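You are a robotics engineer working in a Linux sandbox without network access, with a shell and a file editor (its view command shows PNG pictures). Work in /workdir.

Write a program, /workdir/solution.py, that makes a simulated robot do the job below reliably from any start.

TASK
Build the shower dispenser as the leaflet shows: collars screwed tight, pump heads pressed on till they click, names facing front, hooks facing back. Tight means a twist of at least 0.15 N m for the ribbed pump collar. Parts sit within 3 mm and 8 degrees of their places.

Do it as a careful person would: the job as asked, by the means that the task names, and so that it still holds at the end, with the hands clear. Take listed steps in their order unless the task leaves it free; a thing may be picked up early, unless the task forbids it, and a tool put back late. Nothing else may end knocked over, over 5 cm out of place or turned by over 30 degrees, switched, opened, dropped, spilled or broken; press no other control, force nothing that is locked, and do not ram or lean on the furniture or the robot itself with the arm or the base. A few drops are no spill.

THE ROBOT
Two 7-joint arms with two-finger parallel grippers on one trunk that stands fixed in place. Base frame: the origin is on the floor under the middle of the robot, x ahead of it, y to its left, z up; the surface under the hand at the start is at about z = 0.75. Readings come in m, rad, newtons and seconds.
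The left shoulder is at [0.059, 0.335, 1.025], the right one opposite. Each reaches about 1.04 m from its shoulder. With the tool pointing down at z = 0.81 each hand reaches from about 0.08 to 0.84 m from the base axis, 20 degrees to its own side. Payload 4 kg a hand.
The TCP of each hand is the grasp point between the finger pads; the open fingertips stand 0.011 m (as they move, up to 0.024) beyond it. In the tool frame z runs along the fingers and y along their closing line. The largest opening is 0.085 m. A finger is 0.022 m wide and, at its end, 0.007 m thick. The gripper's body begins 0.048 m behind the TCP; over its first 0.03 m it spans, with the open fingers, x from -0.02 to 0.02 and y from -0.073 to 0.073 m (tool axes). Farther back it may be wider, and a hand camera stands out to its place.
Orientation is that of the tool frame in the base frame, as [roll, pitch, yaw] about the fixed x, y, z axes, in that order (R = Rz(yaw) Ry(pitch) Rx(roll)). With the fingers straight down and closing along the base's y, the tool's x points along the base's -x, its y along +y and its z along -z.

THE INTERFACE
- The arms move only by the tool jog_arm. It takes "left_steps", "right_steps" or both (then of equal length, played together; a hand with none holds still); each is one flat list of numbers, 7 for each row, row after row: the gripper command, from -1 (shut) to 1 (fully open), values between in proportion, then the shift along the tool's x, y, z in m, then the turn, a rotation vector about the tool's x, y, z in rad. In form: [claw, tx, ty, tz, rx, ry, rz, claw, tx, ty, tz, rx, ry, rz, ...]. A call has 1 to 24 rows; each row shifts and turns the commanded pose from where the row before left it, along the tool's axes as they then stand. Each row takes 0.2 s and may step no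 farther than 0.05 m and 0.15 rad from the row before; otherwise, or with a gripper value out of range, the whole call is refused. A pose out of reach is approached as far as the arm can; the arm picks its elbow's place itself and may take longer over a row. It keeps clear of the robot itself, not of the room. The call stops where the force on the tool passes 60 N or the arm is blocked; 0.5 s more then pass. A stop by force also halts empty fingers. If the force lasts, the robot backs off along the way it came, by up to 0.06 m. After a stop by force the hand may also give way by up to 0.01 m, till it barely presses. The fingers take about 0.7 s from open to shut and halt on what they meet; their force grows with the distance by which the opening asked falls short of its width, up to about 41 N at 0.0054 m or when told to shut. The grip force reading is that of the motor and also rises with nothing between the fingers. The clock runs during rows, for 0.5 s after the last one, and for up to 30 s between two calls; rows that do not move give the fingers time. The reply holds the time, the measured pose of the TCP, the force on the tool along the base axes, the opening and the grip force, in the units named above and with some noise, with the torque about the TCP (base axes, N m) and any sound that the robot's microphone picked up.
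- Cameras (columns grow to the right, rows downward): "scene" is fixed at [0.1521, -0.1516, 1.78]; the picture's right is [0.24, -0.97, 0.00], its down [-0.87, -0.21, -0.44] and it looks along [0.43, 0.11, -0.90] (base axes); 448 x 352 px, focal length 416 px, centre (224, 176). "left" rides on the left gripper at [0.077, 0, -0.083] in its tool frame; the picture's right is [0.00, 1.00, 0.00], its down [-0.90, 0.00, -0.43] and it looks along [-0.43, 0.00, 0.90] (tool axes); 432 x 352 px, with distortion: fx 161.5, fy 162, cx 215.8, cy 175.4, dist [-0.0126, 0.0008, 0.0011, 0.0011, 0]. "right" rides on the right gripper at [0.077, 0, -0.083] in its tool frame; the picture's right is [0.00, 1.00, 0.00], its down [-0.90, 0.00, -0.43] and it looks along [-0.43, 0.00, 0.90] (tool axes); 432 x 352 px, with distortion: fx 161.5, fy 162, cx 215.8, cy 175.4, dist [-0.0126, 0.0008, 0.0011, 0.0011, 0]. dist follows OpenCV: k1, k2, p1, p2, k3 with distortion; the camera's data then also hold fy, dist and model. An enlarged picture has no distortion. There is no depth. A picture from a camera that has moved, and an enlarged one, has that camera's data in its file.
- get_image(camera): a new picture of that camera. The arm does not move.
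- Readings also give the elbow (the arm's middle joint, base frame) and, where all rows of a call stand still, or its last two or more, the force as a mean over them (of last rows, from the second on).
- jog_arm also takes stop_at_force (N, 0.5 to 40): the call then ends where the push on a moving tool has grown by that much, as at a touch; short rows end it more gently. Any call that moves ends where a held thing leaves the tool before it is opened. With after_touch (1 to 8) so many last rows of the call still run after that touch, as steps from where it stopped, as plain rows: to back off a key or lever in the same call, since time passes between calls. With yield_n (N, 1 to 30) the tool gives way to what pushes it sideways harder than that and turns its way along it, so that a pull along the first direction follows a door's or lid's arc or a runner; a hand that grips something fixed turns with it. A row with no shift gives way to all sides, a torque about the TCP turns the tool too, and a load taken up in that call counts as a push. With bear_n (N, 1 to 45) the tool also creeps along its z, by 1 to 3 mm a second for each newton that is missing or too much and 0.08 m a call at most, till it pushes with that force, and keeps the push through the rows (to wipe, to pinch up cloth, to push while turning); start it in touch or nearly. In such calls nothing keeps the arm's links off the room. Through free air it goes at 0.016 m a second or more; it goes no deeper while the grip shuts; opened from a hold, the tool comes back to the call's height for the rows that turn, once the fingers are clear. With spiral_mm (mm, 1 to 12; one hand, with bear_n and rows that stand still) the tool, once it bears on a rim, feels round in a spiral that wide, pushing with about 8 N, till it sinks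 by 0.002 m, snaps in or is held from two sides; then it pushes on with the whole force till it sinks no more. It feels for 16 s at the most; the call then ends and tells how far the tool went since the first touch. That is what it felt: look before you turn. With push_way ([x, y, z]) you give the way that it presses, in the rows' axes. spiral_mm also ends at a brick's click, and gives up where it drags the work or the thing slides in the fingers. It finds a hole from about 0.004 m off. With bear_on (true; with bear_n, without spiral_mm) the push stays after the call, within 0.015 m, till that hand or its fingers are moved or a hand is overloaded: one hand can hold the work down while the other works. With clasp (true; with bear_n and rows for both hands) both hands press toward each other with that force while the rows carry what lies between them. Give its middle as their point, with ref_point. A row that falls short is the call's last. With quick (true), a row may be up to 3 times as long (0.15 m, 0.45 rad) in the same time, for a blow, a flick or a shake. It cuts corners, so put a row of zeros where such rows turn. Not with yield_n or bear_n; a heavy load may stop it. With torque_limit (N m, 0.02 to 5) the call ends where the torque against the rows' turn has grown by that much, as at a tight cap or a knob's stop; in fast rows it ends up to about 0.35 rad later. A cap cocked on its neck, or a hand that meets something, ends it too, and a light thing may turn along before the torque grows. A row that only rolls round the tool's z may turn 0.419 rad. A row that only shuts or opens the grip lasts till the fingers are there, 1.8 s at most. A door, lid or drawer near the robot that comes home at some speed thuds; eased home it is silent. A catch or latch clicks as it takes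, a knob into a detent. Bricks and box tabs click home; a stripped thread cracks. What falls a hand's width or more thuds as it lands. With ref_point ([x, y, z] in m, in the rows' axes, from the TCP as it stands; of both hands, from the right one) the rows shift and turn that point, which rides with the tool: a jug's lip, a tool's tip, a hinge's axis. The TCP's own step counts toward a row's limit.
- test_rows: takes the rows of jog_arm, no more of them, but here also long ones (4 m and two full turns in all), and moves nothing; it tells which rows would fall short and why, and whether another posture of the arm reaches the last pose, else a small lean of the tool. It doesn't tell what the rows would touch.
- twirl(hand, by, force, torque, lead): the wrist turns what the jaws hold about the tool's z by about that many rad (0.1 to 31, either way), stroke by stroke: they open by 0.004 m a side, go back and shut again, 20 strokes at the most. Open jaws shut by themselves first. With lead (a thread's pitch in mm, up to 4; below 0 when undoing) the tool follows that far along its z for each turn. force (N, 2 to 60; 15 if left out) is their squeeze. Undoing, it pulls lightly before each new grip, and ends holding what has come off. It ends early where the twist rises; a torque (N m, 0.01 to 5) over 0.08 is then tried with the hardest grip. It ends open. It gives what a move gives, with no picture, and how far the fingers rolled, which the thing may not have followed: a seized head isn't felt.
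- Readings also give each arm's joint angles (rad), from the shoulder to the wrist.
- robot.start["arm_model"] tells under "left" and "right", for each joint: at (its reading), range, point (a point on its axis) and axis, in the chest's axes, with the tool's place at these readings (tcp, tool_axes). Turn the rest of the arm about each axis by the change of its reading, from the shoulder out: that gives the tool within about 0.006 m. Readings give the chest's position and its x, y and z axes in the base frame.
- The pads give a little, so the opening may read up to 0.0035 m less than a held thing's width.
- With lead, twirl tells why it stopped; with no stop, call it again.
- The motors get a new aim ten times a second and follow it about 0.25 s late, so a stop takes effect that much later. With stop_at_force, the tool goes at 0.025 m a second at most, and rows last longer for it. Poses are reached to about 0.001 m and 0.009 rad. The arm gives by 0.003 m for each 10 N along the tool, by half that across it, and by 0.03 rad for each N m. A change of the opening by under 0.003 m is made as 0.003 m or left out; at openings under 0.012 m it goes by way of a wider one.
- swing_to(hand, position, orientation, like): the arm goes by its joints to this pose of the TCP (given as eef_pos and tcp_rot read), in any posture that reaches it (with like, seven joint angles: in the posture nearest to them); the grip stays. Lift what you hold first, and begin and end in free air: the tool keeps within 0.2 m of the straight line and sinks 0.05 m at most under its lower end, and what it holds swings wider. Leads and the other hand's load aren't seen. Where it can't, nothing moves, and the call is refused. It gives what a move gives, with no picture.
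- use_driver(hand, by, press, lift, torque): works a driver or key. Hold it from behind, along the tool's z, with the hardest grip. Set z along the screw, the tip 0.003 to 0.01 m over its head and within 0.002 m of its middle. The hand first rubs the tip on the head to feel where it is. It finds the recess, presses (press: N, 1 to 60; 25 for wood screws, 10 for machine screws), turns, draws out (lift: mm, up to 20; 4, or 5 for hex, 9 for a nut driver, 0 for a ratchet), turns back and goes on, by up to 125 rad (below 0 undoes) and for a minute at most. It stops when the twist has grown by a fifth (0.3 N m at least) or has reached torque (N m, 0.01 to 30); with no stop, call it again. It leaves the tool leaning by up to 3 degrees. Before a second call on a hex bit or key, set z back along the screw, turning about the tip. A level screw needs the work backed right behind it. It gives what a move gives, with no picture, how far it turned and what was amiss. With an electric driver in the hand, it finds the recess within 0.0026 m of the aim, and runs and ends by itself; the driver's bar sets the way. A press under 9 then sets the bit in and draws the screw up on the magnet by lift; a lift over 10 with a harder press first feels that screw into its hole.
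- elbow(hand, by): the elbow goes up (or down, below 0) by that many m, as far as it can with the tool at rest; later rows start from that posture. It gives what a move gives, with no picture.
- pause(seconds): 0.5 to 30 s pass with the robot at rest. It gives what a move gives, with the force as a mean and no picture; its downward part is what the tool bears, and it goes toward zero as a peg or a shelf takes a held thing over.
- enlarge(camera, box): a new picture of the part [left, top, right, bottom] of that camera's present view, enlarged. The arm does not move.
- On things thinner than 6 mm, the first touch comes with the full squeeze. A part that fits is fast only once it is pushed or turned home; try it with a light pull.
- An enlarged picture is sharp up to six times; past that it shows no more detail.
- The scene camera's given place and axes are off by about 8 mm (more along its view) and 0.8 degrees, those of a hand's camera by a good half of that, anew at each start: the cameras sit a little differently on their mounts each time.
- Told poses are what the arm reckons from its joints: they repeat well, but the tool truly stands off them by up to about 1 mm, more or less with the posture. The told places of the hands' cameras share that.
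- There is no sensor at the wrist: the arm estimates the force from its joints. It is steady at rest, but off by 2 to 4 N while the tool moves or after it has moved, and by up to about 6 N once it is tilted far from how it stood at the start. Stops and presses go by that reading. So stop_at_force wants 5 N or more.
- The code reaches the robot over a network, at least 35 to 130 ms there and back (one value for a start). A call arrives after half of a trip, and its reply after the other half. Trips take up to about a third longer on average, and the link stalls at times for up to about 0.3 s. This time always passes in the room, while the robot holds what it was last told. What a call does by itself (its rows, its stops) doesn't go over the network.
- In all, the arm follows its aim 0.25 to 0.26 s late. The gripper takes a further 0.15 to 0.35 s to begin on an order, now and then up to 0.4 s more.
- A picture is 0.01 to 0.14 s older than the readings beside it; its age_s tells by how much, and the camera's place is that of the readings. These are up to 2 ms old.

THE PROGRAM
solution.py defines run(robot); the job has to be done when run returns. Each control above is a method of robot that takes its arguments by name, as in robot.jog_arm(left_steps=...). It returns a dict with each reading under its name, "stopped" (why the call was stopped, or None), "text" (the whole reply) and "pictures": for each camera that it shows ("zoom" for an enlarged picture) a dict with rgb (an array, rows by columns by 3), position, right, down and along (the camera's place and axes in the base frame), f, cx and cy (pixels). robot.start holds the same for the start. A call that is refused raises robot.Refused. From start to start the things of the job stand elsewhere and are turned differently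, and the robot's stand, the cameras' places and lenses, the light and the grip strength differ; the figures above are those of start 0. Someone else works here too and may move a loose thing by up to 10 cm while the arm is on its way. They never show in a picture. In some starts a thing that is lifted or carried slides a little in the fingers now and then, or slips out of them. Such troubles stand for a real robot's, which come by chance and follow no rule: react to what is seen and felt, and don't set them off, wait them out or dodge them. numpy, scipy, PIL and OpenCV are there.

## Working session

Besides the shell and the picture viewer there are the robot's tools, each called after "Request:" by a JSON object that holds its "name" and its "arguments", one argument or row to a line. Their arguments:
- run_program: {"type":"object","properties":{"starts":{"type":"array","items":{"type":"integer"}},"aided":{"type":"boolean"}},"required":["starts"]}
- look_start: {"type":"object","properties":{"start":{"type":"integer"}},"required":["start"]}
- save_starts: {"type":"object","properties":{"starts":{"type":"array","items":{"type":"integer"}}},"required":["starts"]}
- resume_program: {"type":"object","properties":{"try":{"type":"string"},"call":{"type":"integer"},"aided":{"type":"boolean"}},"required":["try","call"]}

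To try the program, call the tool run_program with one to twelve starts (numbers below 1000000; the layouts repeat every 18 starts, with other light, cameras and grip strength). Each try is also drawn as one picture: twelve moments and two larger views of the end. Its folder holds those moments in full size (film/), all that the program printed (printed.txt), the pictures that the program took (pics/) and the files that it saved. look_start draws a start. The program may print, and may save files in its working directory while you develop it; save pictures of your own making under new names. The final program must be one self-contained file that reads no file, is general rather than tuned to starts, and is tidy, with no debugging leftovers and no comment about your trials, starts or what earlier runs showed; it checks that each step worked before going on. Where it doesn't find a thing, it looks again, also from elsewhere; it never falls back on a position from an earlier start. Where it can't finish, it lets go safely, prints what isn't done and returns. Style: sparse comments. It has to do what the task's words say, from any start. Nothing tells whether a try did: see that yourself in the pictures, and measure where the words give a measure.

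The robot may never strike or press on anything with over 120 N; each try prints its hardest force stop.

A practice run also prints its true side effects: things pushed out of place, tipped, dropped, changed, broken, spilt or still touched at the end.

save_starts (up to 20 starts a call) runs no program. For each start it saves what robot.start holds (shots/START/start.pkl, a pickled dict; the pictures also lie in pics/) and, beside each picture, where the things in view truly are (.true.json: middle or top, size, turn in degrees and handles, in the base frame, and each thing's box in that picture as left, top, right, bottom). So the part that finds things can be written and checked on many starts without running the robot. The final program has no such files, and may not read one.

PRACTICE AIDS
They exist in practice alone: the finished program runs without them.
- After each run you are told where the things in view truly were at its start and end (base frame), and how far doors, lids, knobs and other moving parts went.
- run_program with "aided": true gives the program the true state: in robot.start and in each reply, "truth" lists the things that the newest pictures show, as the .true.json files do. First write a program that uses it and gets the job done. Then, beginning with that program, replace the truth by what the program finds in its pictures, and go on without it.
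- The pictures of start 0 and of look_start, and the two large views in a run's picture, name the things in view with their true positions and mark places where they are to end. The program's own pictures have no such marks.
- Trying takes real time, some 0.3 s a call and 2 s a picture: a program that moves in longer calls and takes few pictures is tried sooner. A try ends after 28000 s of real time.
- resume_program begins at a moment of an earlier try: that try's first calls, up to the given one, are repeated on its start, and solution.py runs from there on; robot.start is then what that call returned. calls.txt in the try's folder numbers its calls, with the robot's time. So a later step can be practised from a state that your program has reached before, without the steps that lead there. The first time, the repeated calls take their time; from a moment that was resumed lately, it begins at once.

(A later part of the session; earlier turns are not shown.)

```bash
cd /workdir && cat src/e_job.py
```

```text
THREAD = 2.55 * WHOLE  # how far a collar turns before it meets its seat
STEPS = ([(kind, column) for kind in (PLATES, BOTTLES, SEALS) for column in (-1, 0, 1)]
         + [(kind, column) for kind in (PUMPS, COLLARS, HEADS) for column in (1, 0, -1)] + [(HOOKS, 1), (HOOKS, -1)])


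def corners(centre, half):
    return np.asarray(centre) + np.array(list(itertools.product((-1, 1), repeat=3))) * half


def square_grid(span, step, heights=(0,)):
    steps = np.arange(-span, span + step / 2, step)
    return np.array(list(itertools.product(steps, steps, heights)))


def spun(pose, angle):
    return pose @ frame(axes=turn(Z * angle))


def gripper_points(opening):
    boxes = np.array(gripper_boxes(opening) + [(40, 100, -45, 45, -125, -68)]) * MM
    return np.vstack([list(itertools.product(*(np.linspace(a, b, 5) for a, b in box.reshape(3, 2)))) for box in boxes])


class Job:
    def __init__(self, robot):
        self.link = Link(robot)
        self.left, self.right = Hand(self.link, "left"), Hand(self.link, "right")
        self.steps, self.order, self.site = list(STEPS), None, None
        self.parts = []
        self.vacant = []  # (kind, pose) for each emptied holder
        self.misses = []  # parts that weren't where they had been seen

    def hand_for(self, kind):
        return self.left if kind in (PLATES, BOTTLES, SEALS) else self.right

    def colour_for(self, kind, column):
        return self.order[1 - column] if kind in (PLATES, BOTTLES) else None

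    def loose(self, kind, colour):
        return [p for p in self.parts if p.kind is kind and p.colour == colour and not p.seated]

    def fitted(self, kind, column):
        return next((p for p in self.parts if p.seated and p.kind is kind and p.column == column), None)

    # Getting about

    def level(self, hand):
        return hand.base[2, 3] - BASE_HEIGHT

    def obstacles(self, hand, but=None):
        holders = [(kind.stored.holder, shifted(pose, -kind.stored.height * Z)) for kind, pose in self.vacant]
        return ([(p.kind.shape, p.pose) for p in self.parts if p is not but] + holders
                + [(BASE, hand.base), (SHEET, self.site @ SHEET_IN_BASE)])

    def clearance(self, hand, points, but=None):
        return min(shape.gap(apply(inverse(at), points)).min() for shape, at in self.obstacles(hand, but))

    def skyline(self, hand):
        """A function that tells how high things stand within 25 mm of given points."""
        def cells(points):
            return tuple(np.clip((points[:, :2] + (0, 1)) / (5 * MM), 0, 399).astype(int).T)

        things = np.vstack([apply(at, shape.cloud) for shape, at in self.obstacles(hand)])
        heights = np.full((400, 400), self.level(hand) + (0 if hand.part else 0.134))
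        np.maximum.at(heights, cells(things), things[:, 2])
        heights = cv2.dilate(heights, cv2.getStructuringElement(cv2.MORPH_ELLIPSE, (11, 11)))
        return lambda points: heights[cells(points)]

    def travel(self, hand, target):
        """Across, over whatever stands near the way. A load goes low, beside things and away from the table's edge."""
        start, middle, level, skyline = hand.aim, hand.base[0, 3], self.level(hand), self.skyline(hand)
        load = apply(hand.hold, hand.part.kind.shape.cloud) if hand.part else np.zeros((1, 3))
        points, step = np.vstack([gripper_points(hand.opening), load]), 0.025 if hand.part else 0.04
        turning = np.linalg.norm(turn_vector(start[:3, :3].T @ target[:3, :3])) > 0.6
        lanes = [np.minimum((start[0, 3], target[0, 3]), middle + 0.14 if turning else np.inf)]
        if hand.part:
            lanes += [(middle + x, middle + x) for x in np.arange(-0.1, 0.13, 0.02)]
        routes = []
        for first, second in lanes:
            bends = [frame([x, pose[1, 3], start[2, 3]], pose[:3, :3])
                     for x, pose in ((first, start), (second, target), (target[0, 3], target))]
            poses = [start] + hand.path(bends, step)
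            needs = [(skyline(apply(pose, points)) - points @ pose[2, :3]).max() + 0.018 for pose in poses]
            heights = np.maximum.accumulate(needs + [-1])[1:].clip(min(start[2, 3], target[2, 3]))
            poses = [shifted(pose, (height - pose[2, 3]) * Z) for pose, height in zip(poses, heights)]
            loads = [apply(pose, load) for pose in poses]
            risk = sum(1 + (at[:, 2].min() - level) / 0.04 + 2 * (skyline(at).max() > level + 5 * MM)
                       + 3 * (at[:, 0].mean() < middle - 0.07) for at in loads)
            routes.append((risk, poses))
        poses = min(routes, key=lambda route: route[0])[1]
        hand.go(*(hand.within_reach(pose, 8 * MM) for pose in (*poses, target)), step=1.2 * step)

    def park(self, hand):
        self.travel(hand, hand.easy(self.site[:3, 3] + [-0.06, hand.side * 0.33, 0.22]))

    # Finding the base, the order and the parts

    def find_base(self):
        hands = (self.left, self.right)
        level = 0.76
        for attempt in range(3):
            views = [hand.look(corners([0.56, hand.pose[1, 3] - hand.side * 0.18, level], [0.15, 0.3, 0]))
                     for hand in hands]
            guesses = candidates(BASE, Rest(34), level, views, (0.36, -0.4), (0.76, 0.4), grid=5 * MM,
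                                 yaws=np.arange(-30, 31, 3) * DEG, tile=0.2)
            for _, pose in guesses[:6]:
                poses = [fit(BASE, pose, [view], [0.01, 0.01, 0.01, 0.02, 0.02, 0.05], reach=8 * MM) for view in views]
                if max(support(BASE, pose, [view]) for pose, view in zip(poses, views)) > 0.5:
                    self.left.base, self.right.base = (frame(p[:3, 3], turn(Z * heading(p))) for p in poses)
                    self.site = self.left.base
                    return
            for hand in hands:
                hand.go(downward([0.52 + 0.06 * attempt, hand.side * 0.2, 1.05]))
        raise Trouble("the base isn't found")

    def calibrate(self, hand):
        """Finds the base and the camera's mount together, from round the base and a touch on its top."""
        views, seen = [], []
        yaw = heading(hand.base)
        shifts = square_grid(16 * MM, 2 * MM, np.arange(-8, 9, 4) * MM)
        for place, twist in (((0.02, 0, 0.11), HALF), ((0.02, 0, 0.11), QUARTER), ((0.02, 0, 0.11), 0),
                             ((0.07, -0.06, 0.06), 0), ((0.07, 0.06, 0.06), 0)):
            target = downward(apply(hand.base, place), yaw + hand.side * twist)
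            hand.go(hand.within_reach(target, 0.015)) if twist < HALF else self.travel(hand, target)
            view = hand.look(apply(hand.base, BASE.cloud))
            scores = match(BASE, [hand.base], shifts, [view], 1.5 * MM, points_used=300)
            pose = fit(BASE, shifted(hand.base, shifts[scores.argmax()]), [view], [5 * MM] * 3 + [0.02] * 3,
                       reach=4 * MM)
            if support(BASE, pose, [view]) > 0.45:
                views.append(view)
                seen.append(apply(inverse(view.camera) @ pose, BASE.cloud[::10]))
        if len(views) < 3:
            raise Trouble("the base isn't seen well enough")

        def misfit(x):
            wanted = apply(frame(x[6:9], turn(Z * x[9])), BASE.cloud[::10])
            gaps = [apply(v.told @ frame(x[:3], turn(x[3:6])), p) - wanted for v, p in zip(views, seen)]
            return np.r_[np.ravel(gaps) / MM, x[:3] / (4 * MM), x[3:6] / 0.01]

        x = least_squares(misfit, np.r_[hand.mount, hand.base[:3, 3], yaw], x_scale=MM).x
        hand.mount[:], hand.base = x[:6], frame(x[6:9], turn(Z * x[9]))
        hand.grip(0)
        hand.go(*(downward(apply(hand.base, [-0.012, 0.11 * hand.side, z]), yaw) for z in (0.065, 0.045)))
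        if not hand.feel(-0.045 * Z, 5):
            raise Trouble("the base isn't felt")
        rise = hand.pose[2, 3] - finger_reach(0) + 0.2 * MM - hand.base[2, 3]
        hand.go(shifted(hand.aim, 0.06 * Z))
        hand.mount[:3] += rise * views[0].told[2, :3]
        hand.base = fit(BASE, shifted(hand.base, rise * Z), views, [2 * MM, 2 * MM, 0, 0, 0, 0.01], reach=2 * MM,
                        mount_spread=[2 * MM] * 3 + [0.01] * 3)
        if support(BASE, hand.base, views) < 0.45:
            raise Trouble("the camera can't be calibrated")
        hand.sight_pads()
        self.site = hand.base

    def base_in_view(self, hand, span):
        """The quality and the pose of the base in a new picture, sought within the span of where it was."""
        def others(pose):
            return [(hand.part.kind.shape, hand.load)] + [(p.kind.shape, pose @ p.in_base)
                                                          for p in self.parts if p.seated]

        def judged(pose):
            pose = fit(BASE, pose, [view], [2 * MM, 2 * MM, 0, 0, 0, 0.02], others=others(pose))
            return support(BASE, pose, [view], others=others(pose)), pose

        view = hand.look(apply(hand.base, BASE.cloud), span - 15 * MM)
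        best = judged(hand.base)
        if best[0] < 0.5:
            shifts, poses = square_grid(span, 2 * MM), [spun(hand.base, a * DEG) for a in range(-20, 21)]
            scores = match(BASE, poses, shifts, [view], 1.5 * MM, others=others(hand.base), points_used=150)
            i, k = np.unravel_index(scores.argmax(), scores.shape)
            moved = judged(shifted(poses[i], shifts[k]))
            if moved[0] > best[0] + 0.07:
                return moved
        return best

    def check_base(self, hand):
        """The base stands loose, so it is looked at before each part goes on. True if it is about where it was."""
        quality, pose = self.base_in_view(hand, 0.03)
        near = quality > 0.38
        if not near:
            hand.go(hand.within_reach(shifted(hand.aim, 0.07 * Z), 8 * MM))
            quality, pose = self.base_in_view(hand, 0.12)
            if quality < 0.38:
                raise Lost("the base isn't seen")
        move = pose @ inverse(hand.base)
        near &= np.linalg.norm(apply(pose, BASE.cloud) - apply(hand.base, BASE.cloud), axis=1).max() < 10 * MM
        self.left.base, self.right.base = move @ self.left.base, move @ self.right.base
        for part in self.parts:
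            if part.seated:
                part.pose = hand.base @ part.in_base
        return near

    def read_leaflet(self, hand):
        """The colours from left to right, by the largest drawing that shows the three side by side."""
        for aside, height in ((-0.06, 0.15), (0.04, 0.18), (-0.14, 0.2)):
            lean = turn(Z * heading(hand.base)) @ turn(-0.5 * Y) @ DOWN
            self.travel(hand, frame(apply(hand.base, [0.06, aside, height]), lean))
            view = hand.look(apply(hand.base, corners([0.21, 0, 0], [0.03, 0.22, 0.04])))
            blobs = []
            for colour in COLOURS:
                mask = np.uint8(view.tint(colour, 0.65 * COLOURS[colour][2]))
                _, _, stats, centres = cv2.connectedComponentsWithStats(mask)
                blobs.append([(colour, c, max(s[2:4])) for s, c in zip(stats[1:], centres[1:]) if s[4] > 30])
            rows = []
            for three in itertools.product(*blobs):
                names, centres, sizes = zip(*sorted(three, key=lambda blob: -blob[1][0]))
                size, (first, second) = np.mean(sizes), np.diff(centres, axis=0)
                if (np.ptp(sizes) < 0.3 * size and np.linalg.norm(first - second) < 0.3 * size
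                        and size < -first[0] < 2 * size and abs(first[1]) < 0.5 * size):
                    rows.append((size, names))
            if rows:
                return max(rows)[1]
        raise Trouble("the leaflet can't be read")

    def side_of(self, hand, inner):
        """The corners of the hand's stretch of the table, from `inner` beside the base's middle outward."""
        ends = self.site[:2, 3] + [[-0.19, hand.side * inner], [0.27, hand.side * 0.57]]
        return ends.min(0), ends.max(0)

    def overview(self, hand, low, high, height):
        """Pictures from above that show each place between two corners from several sides."""
        views, level, (inner, outer) = [], self.level(hand), self.side_of(hand, -0.1)
        count = np.maximum(2, np.round((high - low) / 0.15)).astype(int)
        for i, k in itertools.product(*map(range, count)):
            x, y = low + (high - low) * (np.array([i, count[1] - 1 - k if i % 2 else k]) + 0.5) / count
            place = np.clip([x + 0.03, y], inner, outer - [0.11, 0])
            self.travel(hand, hand.easy(np.r_[place, level + height]))
            if hand.claw < 1:
                hand.grip(0.085)
            views.append(hand.look(corners([x, y, level], [0.13, 0.16, 0]), 0))
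        return views

    def needed(self, kind, colour):
        return sum(k is kind and self.colour_for(k, column) == colour for k, column in self.steps)

    def times_missed(self, part):
        return sum(p.kind is part.kind and np.linalg.norm(p.middle - part.middle) < 0.01 for p in self.misses)

    def doubt(self, hand, part):
        """The straight edges of the base and of the table can pass for a part in its holder."""
        foot = apply(inverse(hand.base), part.pose[None, :3, 3])
        unlikely = part.rest.holder is not None and (BASE.gap(foot)[0] < 0.01 or foot[0, 0] < -0.125)
        return 0.2 * unlikely + 0.1 * self.times_missed(part)

    def survey(self, hand, low, high, height=0.2, lost=None):
        """Checks the hand's loose parts between two corners and seeks the missing. A `lost` kind may lie anyhow."""
        views, level = self.overview(hand, low, high, height), self.level(hand)
        kinds = [k for k in (BOTTLES, PLATES, SEALS, PUMPS, HOOKS, COLLARS, HEADS) if self.hand_for(k) is hand]
        for part in [p for p in self.parts if p.kind in kinds and not p.seated]:
            if (abs(part.middle[:2] - (low + high) / 2) < (high - low) / 2 - 0.02).all():
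                again = refined(part.kind, part.rest, level, part.pose, views, part.colour,
                                others=self.obstacles(hand, part))
                part.pose, part.quality = again.pose, again.quality
                if part.quality < (0.48 if part.kind is lost else 0.33):
                    self.parts.remove(part)
        for kind, colour in itertools.product(kinds, (*self.order, None)):
            count = self.needed(kind, colour) - len(self.loose(kind, colour))
            if count > 0:
                found = spot(kind, level, views, low, high, colour, self.obstacles(hand), kind is lost)
                for part in found:
                    part.quality -= self.doubt(hand, part)
                self.parts += [p for p in sorted(found, key=lambda p: -p.quality)[:count] if p.quality > 0.35]

    def search(self, hand, kind, colour, place, height):
        """Looks round the place, and then over the hand's whole side, till no part of that sort is missing."""
        for low, high in ((place[:2] - 0.14, place[:2] + 0.14), self.side_of(hand, -0.16)):
            self.survey(hand, low, high, height, kind)
< truncated lines 271-363 >
...        tool = pose @ inverse(hand.hold)
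                if hand.suits(tool) and apply(tool, points)[:, 2].min() > self.level(hand) - 0.5 * MM:
                    room = self.clearance(hand, apply(tool, points))
                    if not rest.holder:
                        room = min(room, self.clearance(hand, apply(pose, kind.shape.cloud)) - 5 * MM)
                    options.append((min(room, 0.03) + 0.02 * tool[0, 2], room, pose))
            for _, room, pose in sorted(options, key=lambda option: -option[0]):
                if room > 2 * MM and self.grasp_for(hand, part, pose, 40 if rest in kind.lying else 0)[0] > 3 * MM:
                    return pose, rest
        raise Trouble(f"there is no room to put the {part} down")

    def put_down(self, hand):
        part, (pose, rest) = hand.part, self.free_place(hand)
        depth = part.kind.entry if rest.holder else 0
        self.travel(hand, shifted(pose @ inverse(hand.hold), (depth + 0.022) * Z))
        self.look_in_hand(hand)
        hand.go(shifted(pose @ inverse(hand.hold), (depth + 6 * MM) * Z))
        if rest.holder:
            self.lower_in(hand, pose)
            self.vacant = [(kind, at) for kind, at in self.vacant if not np.allclose(at[:3, 3], pose[:3, 3])]
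            pose = pose @ frame(axes=rest.axes)
        else:
            hand.feel(-0.02 * Z, 5, 1.5 * MM)
        part.pose, part.rest = shifted(pose, (hand.load - pose)[:3, 3] * [1, 1, 0]), rest
        self.parts.append(part)
        hand.let_go()
        hand.go(hand.aim @ frame(-0.07 * Z), step=0.015)

    def find_top(self, hand, plate):
        """The letters lie in a plate's upper half. One that lies on them has most likely fallen forward."""
        self.travel(hand, hand.easy(plate.middle + 0.13 * Z))
        self.look_closely(hand, plate)
        letters = lettering(plate.pose, hand.look(plate.cloud))[1]
        upside_down = plate.pose[0, 2] > 0 if letters is None else letters < PLATE.middle[2]
        if upside_down:
            plate.pose = plate.pose @ frame(2 * PLATE.middle, turn(X * HALF))

    def make_ready(self, hand, part):
        """Stands the part up, or moves a bottle out of the way, till it can be taken from its top."""
        if part.kind is PLATES and abs(part.pose[2, 2]) < 0.5:
            self.find_top(hand, part)
        for _ in range(4):
            room, grasp = self.grasp_for(hand, part, part.pose, 0)
            if room > 2 * MM:
                return
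            others = sorted((p for p in self.parts if p.kind is BOTTLES and p is not part and not p.seated),
                            key=lambda p: np.linalg.norm(p.middle - part.middle))
            moves = [(p, slant) for p in others for slant in (0, 40, 90)
                     if np.linalg.norm(p.middle - part.middle) < 0.13]
            moves = moves + [(part, 40)] if grasp else [(part, 40), (part, 90)] + moves
            move = next(((p, slant) for least in (2 * MM, -2 * MM) for p, slant in moves
                         if self.grasp_for(hand, p, p.pose, slant)[0] > least > room), None)
            if not move:
                break
            self.pick(hand, *move)
            self.put_down(hand)
        if self.grasp_for(hand, part, part.pose, 0)[0] < -2 * MM:
            self.miss(part, "can't be got at")

    # Fitting

    def seat_for(self, hand, kind, column):
        seat = hand.base @ frame(kind.seat + Y * column * (113 if kind is HOOKS else PITCH) * MM)
        if kind in GOES_ON:
            below = self.fitted(GOES_ON[kind][0], column)
            seat[:2, 3] = apply(below.pose, Z * below.kind.top)[:2]
        return seat

    def tool_over(self, hand, seat, height):
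        """The tool's pose that holds its part so high over the point of entry, turned as suits the wrist."""
        kind = hand.part.kind
        wish = hand.side * QUARTER if kind is BOTTLES else 0
        poses = [spun(seat, twist) @ inverse(hand.hold) for twist in np.arange(0, WHOLE, kind.period or DEG)]
        return shifted(min(poses, key=lambda pose: abs(hand.attitude(pose)[1] - wish)), (kind.entry + height) * Z)

    def aim_at(self, hand, column):
        """Carries the held part over its seat and looks at it and at what it goes on. Returns the seat."""
        kind = hand.part.kind
        aside = 14 * MM * hand.side * Y * (kind is HEADS)  # else the spout hides the pump's stem
        for _ in range(2):
            self.travel(hand, shifted(self.tool_over(hand, self.seat_for(hand, kind, column), 0.028), aside))
            if self.check_base(hand):
                break
        if kind not in GOES_ON:
            self.look_in_hand(hand)
            return self.seat_for(hand, kind, column)
        below = self.fitted(GOES_ON[kind][0], column)
        shape, floor = below.kind.shape, below.pose[2, 3] + GOES_ON[kind][1]
        view = self.look_in_hand(hand, below.cloud[below.cloud[:, 2] > floor])
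        load, shifts = [(kind.shape, hand.load)], square_grid(4 * MM, 0.5 * MM)
        scores = match(shape, [below.pose], shifts, [view], 0.3 * MM, floor, load, 150)
        least = 0.3
        for shift, reach in ((0 * X, 2 * MM), (shifts[scores.argmax()], MM)):
            pose = fit(shape, shifted(hand.base @ below.in_base, shift), [view], [MM, MM, 0, 0, 0, 0], reach=reach,
                       floor=floor, others=load)
            quality = support(shape, pose, [view], floor, load)
            if quality > least:
                least, below.pose = quality + 0.04, pose
        below.in_base = inverse(hand.base) @ below.pose
        return self.seat_for(hand, kind, column)

    def height_over(self, hand, seat):
        return hand.load[2, 3] - seat[2, 3]

    def lower_in(self, hand, seat):
        """Lowers the held part till it is past every rim, trying round about where it meets one."""
        kind, rings = hand.part.kind, [(0, 1), (0.8, 6), (1.6, 8), (2.4, 10)]
        offsets = [r * MM * turn(Z * WHOLE * (k + i / 2) / n)[:, 0] for i, (r, n) in enumerate(rings) for k in range(n)]
        for count, offset in enumerate(offsets):
            hand.trim(hand.hold[:3, 3], seat[:3, 3] + offset)
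            hand.feel(-Z * (self.height_over(hand, seat) + 4 * MM))
            if self.height_over(hand, seat) < kind.inside:
                return
            hand.check_grip()
            if count % 6 == 0:
                self.look_in_hand(hand)
                if self.height_over(hand, seat) < kind.inside:
                    return
            hand.send([shifted(hand.aim, Z * max(2.5 * MM, kind.entry - self.height_over(hand, seat)))] * 3)
        raise Lost(f"the {hand.part} doesn't go in")

    def twist(self, hand, step, rows, torque):
        """Turns the held collar, bearing on it so that the base stays put. True if the torque stopped it."""
        hand.aim = hand.pose
        stopped = hand.send([spun(hand.aim, step * k) for k in range(rows)], bear_n=15, torque_limit=torque)
        hand.aim = hand.pose
        return stopped

    def tighten(self, hand):
        """Turns on in small steps while the twist grows. Returns its reading, which holds about 0.15 N m of friction."""
        torques = [0]
        for count in range(11):
            self.twist(hand, 0.025, 4, 0.8)
            torques.append(hand.reading("ft_torque")[2])
            if np.mean(torques[-2:]) > 0.52 or count >= 3 and max(torques[-2:]) < 0.22:
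                break
        return np.mean(torques[-2:])

    def screw(self, hand, seat):
        turned = 0
        for _ in range(30):
            start = hand.reading("joint angles")[6]
            if start < -1.6:
                hand.grip(hand.width + 10 * MM)
                hand.go(downward(hand.pose[:3, 3]))
                if not hand.take():
                    raise Trouble("the collar isn't gripped")
                continue
            stopped = self.twist(hand, 0.18, min(24, int((start + 2.1) / 0.18) + 1), 0.26)
            torque = self.tighten(hand) if stopped else 0
            turned += start - hand.reading("joint angles")[6]
            tight = torque > (0.36 if turned > THREAD else 0.52)
            if tight and (turned > 9 or self.height_over(hand, seat) < 3 * MM):
                return
            if tight:  # it is cocked on its thread
                self.twist(hand, -0.18, 2 + int((2.5 - hand.reading("joint angles")[6]) / 0.18), 1.0)
                turned = 0
        raise Trouble("the collar doesn't get tight")

    def is_home(self, kind, height):
        return height < 2.2 * MM and (kind is not HEADS or "snap" in self.link.heard)

    def press(self, hand, part):
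        """Feels the part's top with the shut fingertips and presses it home. Returns how far it stays proud."""
        kind = part.kind
        home = frame(apply(part.pose, Z * kind.top) + finger_reach(0) * Z, turn(Z * hand.attitude(hand.aim)[1]) @ DOWN)

        def gauge(above):
            hand.go(shifted(home, above * Z))
            hand.feel((home - hand.aim)[:3, 3] - 5 * MM * Z, step=3 * MM)
            return hand.pose[2, 3] - home[2, 3]

        hand.grip(0)
        proud = gauge(kind.entry + 0.012)
        for force in {PUMPS: (40, 50), HEADS: (40, 50)}.get(kind, (15,)):
            if not -2 * MM < proud < kind.inside + 2 * MM:
                break
            hand.push(max(0, proud), force)
            proud = gauge(max(0, proud) + 5 * MM)
            if self.is_home(kind, proud):
                break
        hand.go(shifted(home, (max(0, proud) + 0.02) * Z))
        return proud

    def inspect(self, hand, part):
        """Whether the part is seen in its seat."""
        kind, seat = part.kind, part.pose
        floor = seat[2, 3] + kind.hidden
        view = hand.look(part.cloud[part.cloud[:, 2] > floor])
        spread = [MM, MM, 0.2 * MM, 0.005, 0.02 if kind is HOOKS else 0.002, 0.03 if kind.period else 0]
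        leans = [seat @ frame(axes=turn(Y * a * DEG)) for a in ((0, 1.5, 3) if kind is HOOKS else (0,))]
        poses = [fit(kind.shape, pose, [view], spread, floor=floor, pivot=seat[:3, 3]) for pose in leans]
        part.quality, pose = max(((support(kind.shape, p, [view], floor), p) for p in poses), key=lambda e: e[0])
        if part.quality < 0.45 or np.linalg.norm(pose[:3, 3] - seat[:3, 3]) > 2.5 * MM:
            return False
        part.pose, part.in_base = pose, inverse(hand.base) @ pose
        return True

    def leave_perched(self, hand, part, height):
        part.pose, part.in_base = shifted(part.pose, height * Z), None
        part.rest = Rest((part.pose[2, 3] - self.level(hand)) / MM, period=part.kind.period, play=5)

    def put(self, hand, column):
        """Fits the held part and checks it. False if it is left loose over its seat, to be taken again."""
        part, kind = hand.part, hand.part.kind
        seat, fell, self.link.heard = self.seat_for(hand, kind, column), False, ""
        try:
            seat = self.aim_at(hand, column)
            hand.go(self.tool_over(hand, seat, 6 * MM), step=0.012)
            self.lower_in(hand, seat)
        except Slipped:
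            fell = True
            if np.linalg.norm((hand.load - seat)[:2, 3]) > 0.02:
                raise
        hand.part, part.pose, part.column, part.in_base = None, seat, column, inverse(hand.base) @ seat
        self.parts.append(part)
        if kind is COLLARS and not fell:
            self.screw(hand, seat)
        for force in () if fell else {PUMPS: (30, 40), HEADS: (30,), SEALS: (), COLLARS: ()}.get(kind, (14,)):
            if self.height_over(hand, seat) > 2 * MM:
                hand.push(0 if kind is HEADS else self.height_over(hand, seat), force)
        home = not fell and self.is_home(kind, self.height_over(hand, seat))
        hand.let_go()
        hand.go(shifted(hand.aim, Z * max(0, part.cloud[:, 2].max() + 0.045 - hand.aim[2, 3])), step=0.015)
        if fell and kind in (COLLARS, HEADS):
            self.leave_perched(hand, part, 7 * MM)
            return False
        if kind is COLLARS or home and kind is not SEALS and self.inspect(hand, part):
            return True
        proud = self.press(hand, part)
        if proud < -2 * MM:
            self.miss(part, "isn't in its seat")
        if proud > 2.5 * MM and kind is PUMPS:
            raise Trouble("a pump is stuck above its seat")
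        if proud > 2.5 * MM:
            self.leave_perched(hand, part, proud)
            return False
        self.inspect(hand, part)
        return True

    def free_hand(self, hand):
        hand.aim = hand.pose
        if hand.part:
            self.put_down(hand)
        elif hand.claw < 1:
            hand.let_go()

    def mount_part(self, hand, kind, column):
        colour, mishap = self.colour_for(kind, column), None
        for attempt in range(6):
            try:
                if mishap is not None:
                    self.free_hand(hand)
                    self.search(hand, kind, colour, mishap, 0.19 + 0.015 * attempt)
                    mishap = None
                if not self.loose(kind, colour):
                    raise Lost(f"no {kind.name} is found")
                part = min(self.loose(kind, colour), key=lambda p: abs(p.middle[1] - hand.base[1, 3]))
                self.make_ready(hand, part)
                self.pick(hand, part)
                if self.put(hand, column):
                    return
            except Lost as lost:
                if self.fitted(kind, column):
                    raise
                print(f"Looking again, as {lost}.")
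                mishap = hand.pose[:3, 3]
        raise Trouble(f"a {kind.name} can't be fitted")

    def build(self):
        left, right = self.left, self.right
        self.find_base()
        self.park(left)
        self.calibrate(right)
        self.order = self.read_leaflet(right)
        self.survey(right, *self.side_of(right, 0.11))
        self.park(right)
        self.calibrate(left)
        self.survey(left, *self.side_of(left, 0.11))
        hand = left
        while self.steps:
            kind, column = self.steps[0]
            if self.hand_for(kind) is not hand:
                self.park(hand)
                hand = self.hand_for(kind)
            self.mount_part(hand, kind, column)
            del self.steps[0]
        self.park(hand)

    def give_up(self):
        """Puts down what is held and draws the hands clear."""
        for hand in (self.left, self.right) if self.site is not None else ():
            try:
                self.free_hand(hand)
                self.park(hand)
            except (Trouble, self.link.robot.Refused) as trouble:
                print(f"The {hand.name} hand isn't clear, as {trouble}.")


def run(robot):
    job = Job(robot)
    try:
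        job.build()
    except (Trouble, robot.Refused) as trouble:
        places = {1: "left", 0: "middle", -1: "right"}
        print(f"Stopped, as {trouble}. Not done:",
              ", ".join(f"the {places[column]} {kind.name}" for kind, column in job.steps) or "clearing the hands")
        job.give_up()
```

```bash
cd /workdir && sed -n 268,368p src/e_job.py; cat dev/tail.py; cat dev/log.sh; cat tmp/col.py; cat tmp/c.py
```

```text
        """Looks round the place, and then over the hand's whole side, till no part of that sort is missing."""
        for low, high in ((place[:2] - 0.14, place[:2] + 0.14), self.side_of(hand, -0.16)):
            self.survey(hand, low, high, height, kind)
            if sum(p.quality > 0.48 for p in self.loose(kind, colour)) >= self.needed(kind, colour):
                return

    # Picking up and setting down

    def grasp_for(self, hand, part, pose, slant):
        """The room round the best grasp of about that slant on the part in that pose, and the grasp."""
        kind, options = part.kind, []
        grasps = [grasp for grasp in kind.grasps if abs(grasp.slant - slant) <= 10]
        wish = QUARTER if kind is BOTTLES else max(0, hand.least_yaw(pose[:3, 3]) + 0.2)
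        floor = apply(pose, kind.shape.cloud)[:, 2].min()
        for grasp in grasps:
            tool, points = pose @ grasp.pose, gripper_points(grasp.width + 12 * MM)
            if hand.suits(tool) and apply(tool, points)[:, 2].min() > floor - 0.5 * MM:
                room = self.clearance(hand, apply(tool, np.vstack([points, points - 0.02 * Z])), part)
                awkward = abs(hand.side * hand.attitude(tool)[1] - wish) - 3 * tool[2, 0]
                options.append((min(room, 6 * MM) - awkward * MM, room, grasp))
        return max(options, key=lambda option: option[0])[1:] if options else (-1, None)

    def miss(self, part, why):
        self.parts.remove(part)
        self.misses.append(part)
        raise Lost(f"the {part} {why}")

    def look_closely(self, hand, part):
        level = self.level(hand)
        view = hand.look(part.cloud[part.cloud[:, 2] > level + part.rest.hidden], 12 * MM)
        tries = [refined(part.kind, part.rest, level, shifted(part.pose, shift * 3 * MM), [view], part.colour)
                 for shift in (0 * X, X, -X, Y, -Y)]
        best = max(tries, key=lambda again: again.quality)
        if best.quality < 0.42 - 0.06 * self.times_missed(part):
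            self.miss(part, "isn't where it was")
        part.pose, part.quality = best.pose, best.quality

    def look_in_hand(self, hand, also=()):
        """Finds how the held part sits in the fingers now. Returns the picture."""
        hand.check_grip()
        cloud = apply(hand.load, hand.part.kind.shape.cloud)
        view = hand.look(np.vstack([cloud, cloud - 6 * MM * Z, np.reshape(also, (-1, 3))]))
        hand.hold, hand.part.quality = held_pose(hand.part.kind, hand.hold, view)
        return view

    def pick(self, hand, part, slant=0):
        kind, grasp = part.kind, self.grasp_for(hand, part, part.pose, slant)[1]
        tool, hand.width = part.pose @ grasp.pose, grasp.width
        back = (tool[2, 3] - part.cloud[:, 2].max() - 0.04) / tool[2, 2] * -tool[:3, 2]
        hand.grip(grasp.width + 12 * MM)
        self.travel(hand, shifted(tool, back))
        self.look_closely(hand, part)
        tool = part.pose @ grasp.pose
        hand.go(shifted(tool, back - 8 * MM * unit(back)))
        if not hand.feel((tool - hand.aim)[:3, 3], step=5 * MM):
            hand.trim(np.zeros(3), tool[:3, 3], (1, 1, 0.6))
        if np.linalg.norm((hand.pose - tool)[:3, 3]) > (8 if kind is BOTTLES else 3) * MM or not hand.take():
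            hand.go(shifted(hand.aim, back))
            self.miss(part, "isn't gripped")
        self.parts.remove(part)
        hand.part, hand.hold = part, inverse(hand.pose) @ part.pose
        hand.hold[1, 3] -= apply(hand.hold, grasp.pose[:3, 3])[1]
        way = Z
        if part.rest.holder:
            way = part.pose[:3, 2]
            foot = apply(part.pose, Z * part.rest.hidden / 2)[:2]
            self.vacant.append((kind, frame([*foot, self.level(hand) + part.rest.height], turn(Z * heading(part.pose)))))
        hand.go(shifted(hand.aim, max(0.012, part.rest.hidden + 0.008) * way), step=8 * MM)
        view = self.look_in_hand(hand)
        if kind is PLATES:
            side, letters = lettering(hand.load, view)
            if (side > 0) == (letters is not None):
                hand.hold = spun(hand.hold, HALF)

    def places_for(self, hand, rest):
        """Poses in which the held part could be left to rest that way."""
        kind = hand.part.kind
        twists = np.arange(0, WHOLE, (rest.period if rest.holder else kind.period) or 30 * DEG)
        if rest.holder:
            return [spun(pose, twist) for owner, pose in self.vacant if owner is kind for twist in twists]
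        poses = []
        for x, y in itertools.product(np.arange(-0.08, 0.13, 0.04), np.arange(0.2, 0.37, 0.04)):
            place = self.site[:3, 3] * [1, 1, 0] + [x, hand.side * y, self.level(hand) + rest.height]
            if self.clearance(hand, (place + 5 * MM * Z)[None]) > 0.025:
                turns = [turn(Z * yaw) @ rest.axes for yaw in np.arange(0, WHOLE, 30 * DEG)]
                poses += [spun(frame(place - axes @ kind.shape.middle * [1, 1, 0], axes), twist)
                          for axes in turns for twist in (twists[:1] if rest is kind.standing else twists)]
        return poses

    def free_place(self, hand):
        """A pose and a rest for the held part: upright if the hold allows, else lying, to be taken at a slant."""
        part, kind, points = hand.part, hand.part.kind, gripper_points(hand.width + 12 * MM)
        for rest in (kind.standing or kind.stored, *kind.lying):
            options = []
            for pose in self.places_for(hand, rest):
                tool = pose @ inverse(hand.hold)
                if hand.suits(tool) and apply(tool, points)[:, 2].min() > self.level(hand) - 0.5 * MM:
                    room = self.clearance(hand, apply(tool, points))
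                    if not rest.holder:
                        room = min(room, self.clearance(hand, apply(pose, kind.shape.cloud)) - 5 * MM)
                    options.append((min(room, 0.03) + 0.02 * tool[0, 2], room, pose))


# ---- dev logging ----
import pickle as _pk, time as _tm
np.set_printoptions(precision=1, suppress=True, linewidth=200)
_LOG = {'views': [], 'fits': [], 'truth': [], 'calls': []}; _S = {'calls': 0, 'depth': 0, 'last': None}
_NAMES = {id(v): k for k, v in list(globals().items()) if isinstance(v, Shape)}
def _d(T):
    if T is None: return 'None'
    return '[%.1f %.1f %.1f|%.1f %.1f %.1f]' % (*(T[:3, 3] * 1000), *(Rotation.from_matrix(T[:3, :3]).as_euler('xyz') / DEG))
def _f(x):
    if isinstance(x, Part): return f'{x}{_d(x.pose)}q{x.quality:.2f}'
    if isinstance(x, Hand): return x.name[0]
    if isinstance(x, Kind): return x.name
    if isinstance(x, np.ndarray): return _d(x) if x.shape == (4, 4) else (str(x * 1000) if x.size < 7 else '..')
    if isinstance(x, (list, tuple)): return '(' + ' '.join(_f(v) for v in x[:5]) + ')'
    if isinstance(x, float): return '%.4f' % x
    if isinstance(x, (View, Rest, Shape)): return type(x).__name__[0]
    return str(x)
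_OUT = open('log.txt', 'w')
def _say(*a): _OUT.write('%d/%d ' % (_S['calls'], len(_LOG['views'])) + ' ' * _S['depth'] + ' '.join(map(str, a)) + '\n'); _OUT.flush()
_init = View.__init__
def _vinit(self, picture, mount, tool, opening):
    _init(self, picture, mount, tool, opening); self.n = len(_LOG['views'])
    _LOG['views'].append(dict(pic={k: v for k, v in picture.items() if k != 'rgb'}, mount=mount, tool=tool, opening=opening))
View.__init__ = _vinit
_sup = support
def support(shape, pose, views, floor=-np.inf, others=()):
    q = _sup(shape, pose, views, floor, others)
    _LOG['fits'].append(dict(shape=_NAMES.get(id(shape)), pose=pose, views=[v.n for v in views], floor=floor, q=q)); return q
_spot = spot
def spot(kind, *a, **k):
    t = _tm.process_time(); r = _spot(kind, *a, **k); _say('spot %.1fs' % (_tm.process_time() - t), _f(r[:5])); return r
class _Rob:
    def __init__(s, r): s.r = r; s.start = r.start; s.Refused = r.Refused
    def __getattr__(s, n):
        def call(**k):
            rep = getattr(s.r, n)(**k); _S['calls'] += 1
            if n == 'enlarge':
                _LOG['truth'].append(rep.get('truth'))
            h = k.get('hand') or ('left' if 'left_steps' in k else 'right')
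            extra = [l[:200] for l in rep['text'].split('\n') if not l.startswith(('left_', 'right_', 'chest', 'clock', 'left joints', 'right joints', 'truth', 'stops so far'))] if n != 'enlarge' else []
            if 'torque_limit' in k: extra = ['STOP' if rep['stopped'] else '', 'T%.2f yaw%.0f' % (rep[h + '_ft_torque'][2], rep[h + '_tcp_rot'][2] / DEG)] + extra[1 if rep['stopped'] else 0:]
            _LOG['calls'].append({q: rep.get(q) for q in [h + w for w in ('_eef_pos', '_tcp_rot', '_opening', '_contact_force', '_joint angles', '_grip_force')] + ['clock', 'stopped']})
            if extra or 'stop_at_force' in k and k['stop_at_force'] > 10:
                _say('>', n, k.get('stop_at_force', ''), np.array(rep[h + '_eef_pos']) * 1000, 'w%.1f' % (rep[h + '_opening'] * 1000), 'F', rep[h + '_contact_force'], ['touch' if 'changed by as much' in l else l for l in extra])
            return rep
        return call
def _wrap(cls, name, before=False):
    fn = getattr(cls, name)
    def w(self, *a, **k):
        if before: _say('*' + name, *map(_f, a), 't=%.0f' % self.link.readings.get('clock', 0))
        _S['depth'] += 1
        try: r = fn(self, *a, **k)
        except Trouble as e:
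            _say('!!', name, e, 'w%.1f' % (a[0].opening * 1000), _d(a[0].pose)); raise
        finally: _S['depth'] -= 1
        h = a[0]
        if name == 'look_in_hand': _say('LIH', h.part, 'q%.2f' % h.part.quality, _d(h.hold), 'w%.1f' % (h.opening * 1000))
        elif name == 'aim_at': _say('seat', _d(r))
        elif name == 'lower_in': _say('lower_in over %.1f' % (self.height_over(h, a[1]) * 1000), 'off', (h.load - a[1])[:2, 3] * 1000)
        elif name == 'screw': _say('screw over %.1f' % (self.height_over(h, a[1]) * 1000))
        elif name == 'check_base': _say('base', r, 'q%.2f' % _LOG['fits'][-1]['q'], _d(h.base))
        elif not before: _say(name, *map(_f, a[1:]), '->', _f(r))
        if name in ('look_in_hand', 'inspect', 'look_closely') and _LOG['truth'] and _LOG['truth'][-1]:
            _q, _p = (h.part, h.load) if name == 'look_in_hand' else (a[1], a[1].pose)
            _m = apply(_p, _q.kind.shape.middle); _t = _LOG['truth'][-1]
            _t = _t['things'] if isinstance(_t, dict) else _t
            _t = min(_t, key=lambda t: np.linalg.norm(t['centre'] - _m) + (_q.kind.name.split()[-1] != t['name'].split()[-1]))
            _say('   true-est', _t['name'], (_t['centre'] - _m) * 1000, 'yaw', _t['yaw'], 'tilt', _t['tilt'])
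        if name == 'calibrate': _say('mount', h.mount * 1000, 'base', _d(h.base))
        return r
    setattr(cls, name, w)
for _n in ('calibrate', 'read_leaflet', 'look_closely', 'look_in_hand', 'inspect', 'lower_in', 'screw', 'check_base', 'press', 'aim_at', 'free_place', 'find_top'): _wrap(Job, _n)
for _n in ('mount_part', 'pick', 'put', 'search', 'put_down', 'survey'): _wrap(Job, _n, True)
_run = run
def run(robot):
    t = _tm.time()
    try: _run(_Rob(robot))
    finally:
        _pk.dump(_LOG, open('log.pkl', 'wb')); print('real %.0f cpu %.0f' % (_tm.time() - t, _tm.process_time()))
#!/bin/bash
# log.sh RUNDIR from to : compact log
sed -n "${2:-1},${3:-9999}p" /workdir/runs/$1/log.txt | sed -e "s/name plate/plate/g; s/neck seal/seal/g; s/dispenser //g; s/jog_arm //; s/None//g; s/ -> *$//; s/-0\.0\b/0/g; s/\b0\.0\b/0/g; s/\['touch'\]//" | cut -c1-${4:-200}
import sys,pickle,numpy as np,re
for run in sys.argv[1:]:
    L=open(f'/workdir/runs/{run}/log.txt').read().split('\n'); C=pickle.load(open(f'/workdir/runs/{run}/log.pkl','rb'))['calls']
    on=False
    for l in L:
        if '*mount_part' in l: on='collar' in l; 
        if not on: continue
        if '*put' in l: print(); print(run,l.split('*')[1],end=' ')
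        if 'lower_in over' in l or 'screw over' in l: print('<'+l.split(None,1)[1].strip()+'>',end=' ')
        m=re.search(r"\[ *([-\d.]+) +([-\d.]+) +([-\d.]+) *\] w([\d.]+) F \[(.*?)\] \['(STOP)?', 'T([-\d.]+) yaw([-\d]+)'(.*)\]",l)
        if m: print(f"{'S' if m[6] else ''}{m[7].replace('0.','.')}@{m[8]}/{float(m[3])-860:.1f}{m[9]}",end=' ')
        if 'true-est' in l and 'collar' in l: print('Y'+l.split('yaw')[1].split()[0],end=' ')
import pickle,sys,numpy as np,re,glob
np.set_printoptions(precision=1,suppress=True,linewidth=200)
for d in sys.argv[1:]:
    L=pickle.load(open(f'/workdir/runs/{d}/log.pkl','rb'));C=L['calls'];out=[]
    txt=open(f'/workdir/runs/{d}/log.txt').read().split('\n')
    for i,l in enumerate(txt):
        if 'look_closely' in l and 'neck seal' in l and '!!' not in l:
            n=int(l.split('/')[0]);err=re.search(r'\[.*\]',txt[i+1]).group(0)
            seq=[c for c in C[n:n+7]];s=''
            k=next((k for k,c in enumerate(seq) if c.get('left_opening') and c['left_opening']<.03),None)
            if k is None: continue
            c=seq[k];p=np.array(c['left_eef_pos'])*1000;p0=np.array(seq[k-1]['left_eef_pos'])*1000
            print(d[-2:],n,'pre',p0,'grip',p,'w%.1f f%.1f'%(c['left_opening']*1000,c['left_grip_force']),np.array(c['left_contact_force']),'next w%.1f f%.1f'%((seq[k+1]['left_opening'] or 0)*1000,seq[k+1]['left_grip_force'] or 0),err)
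```

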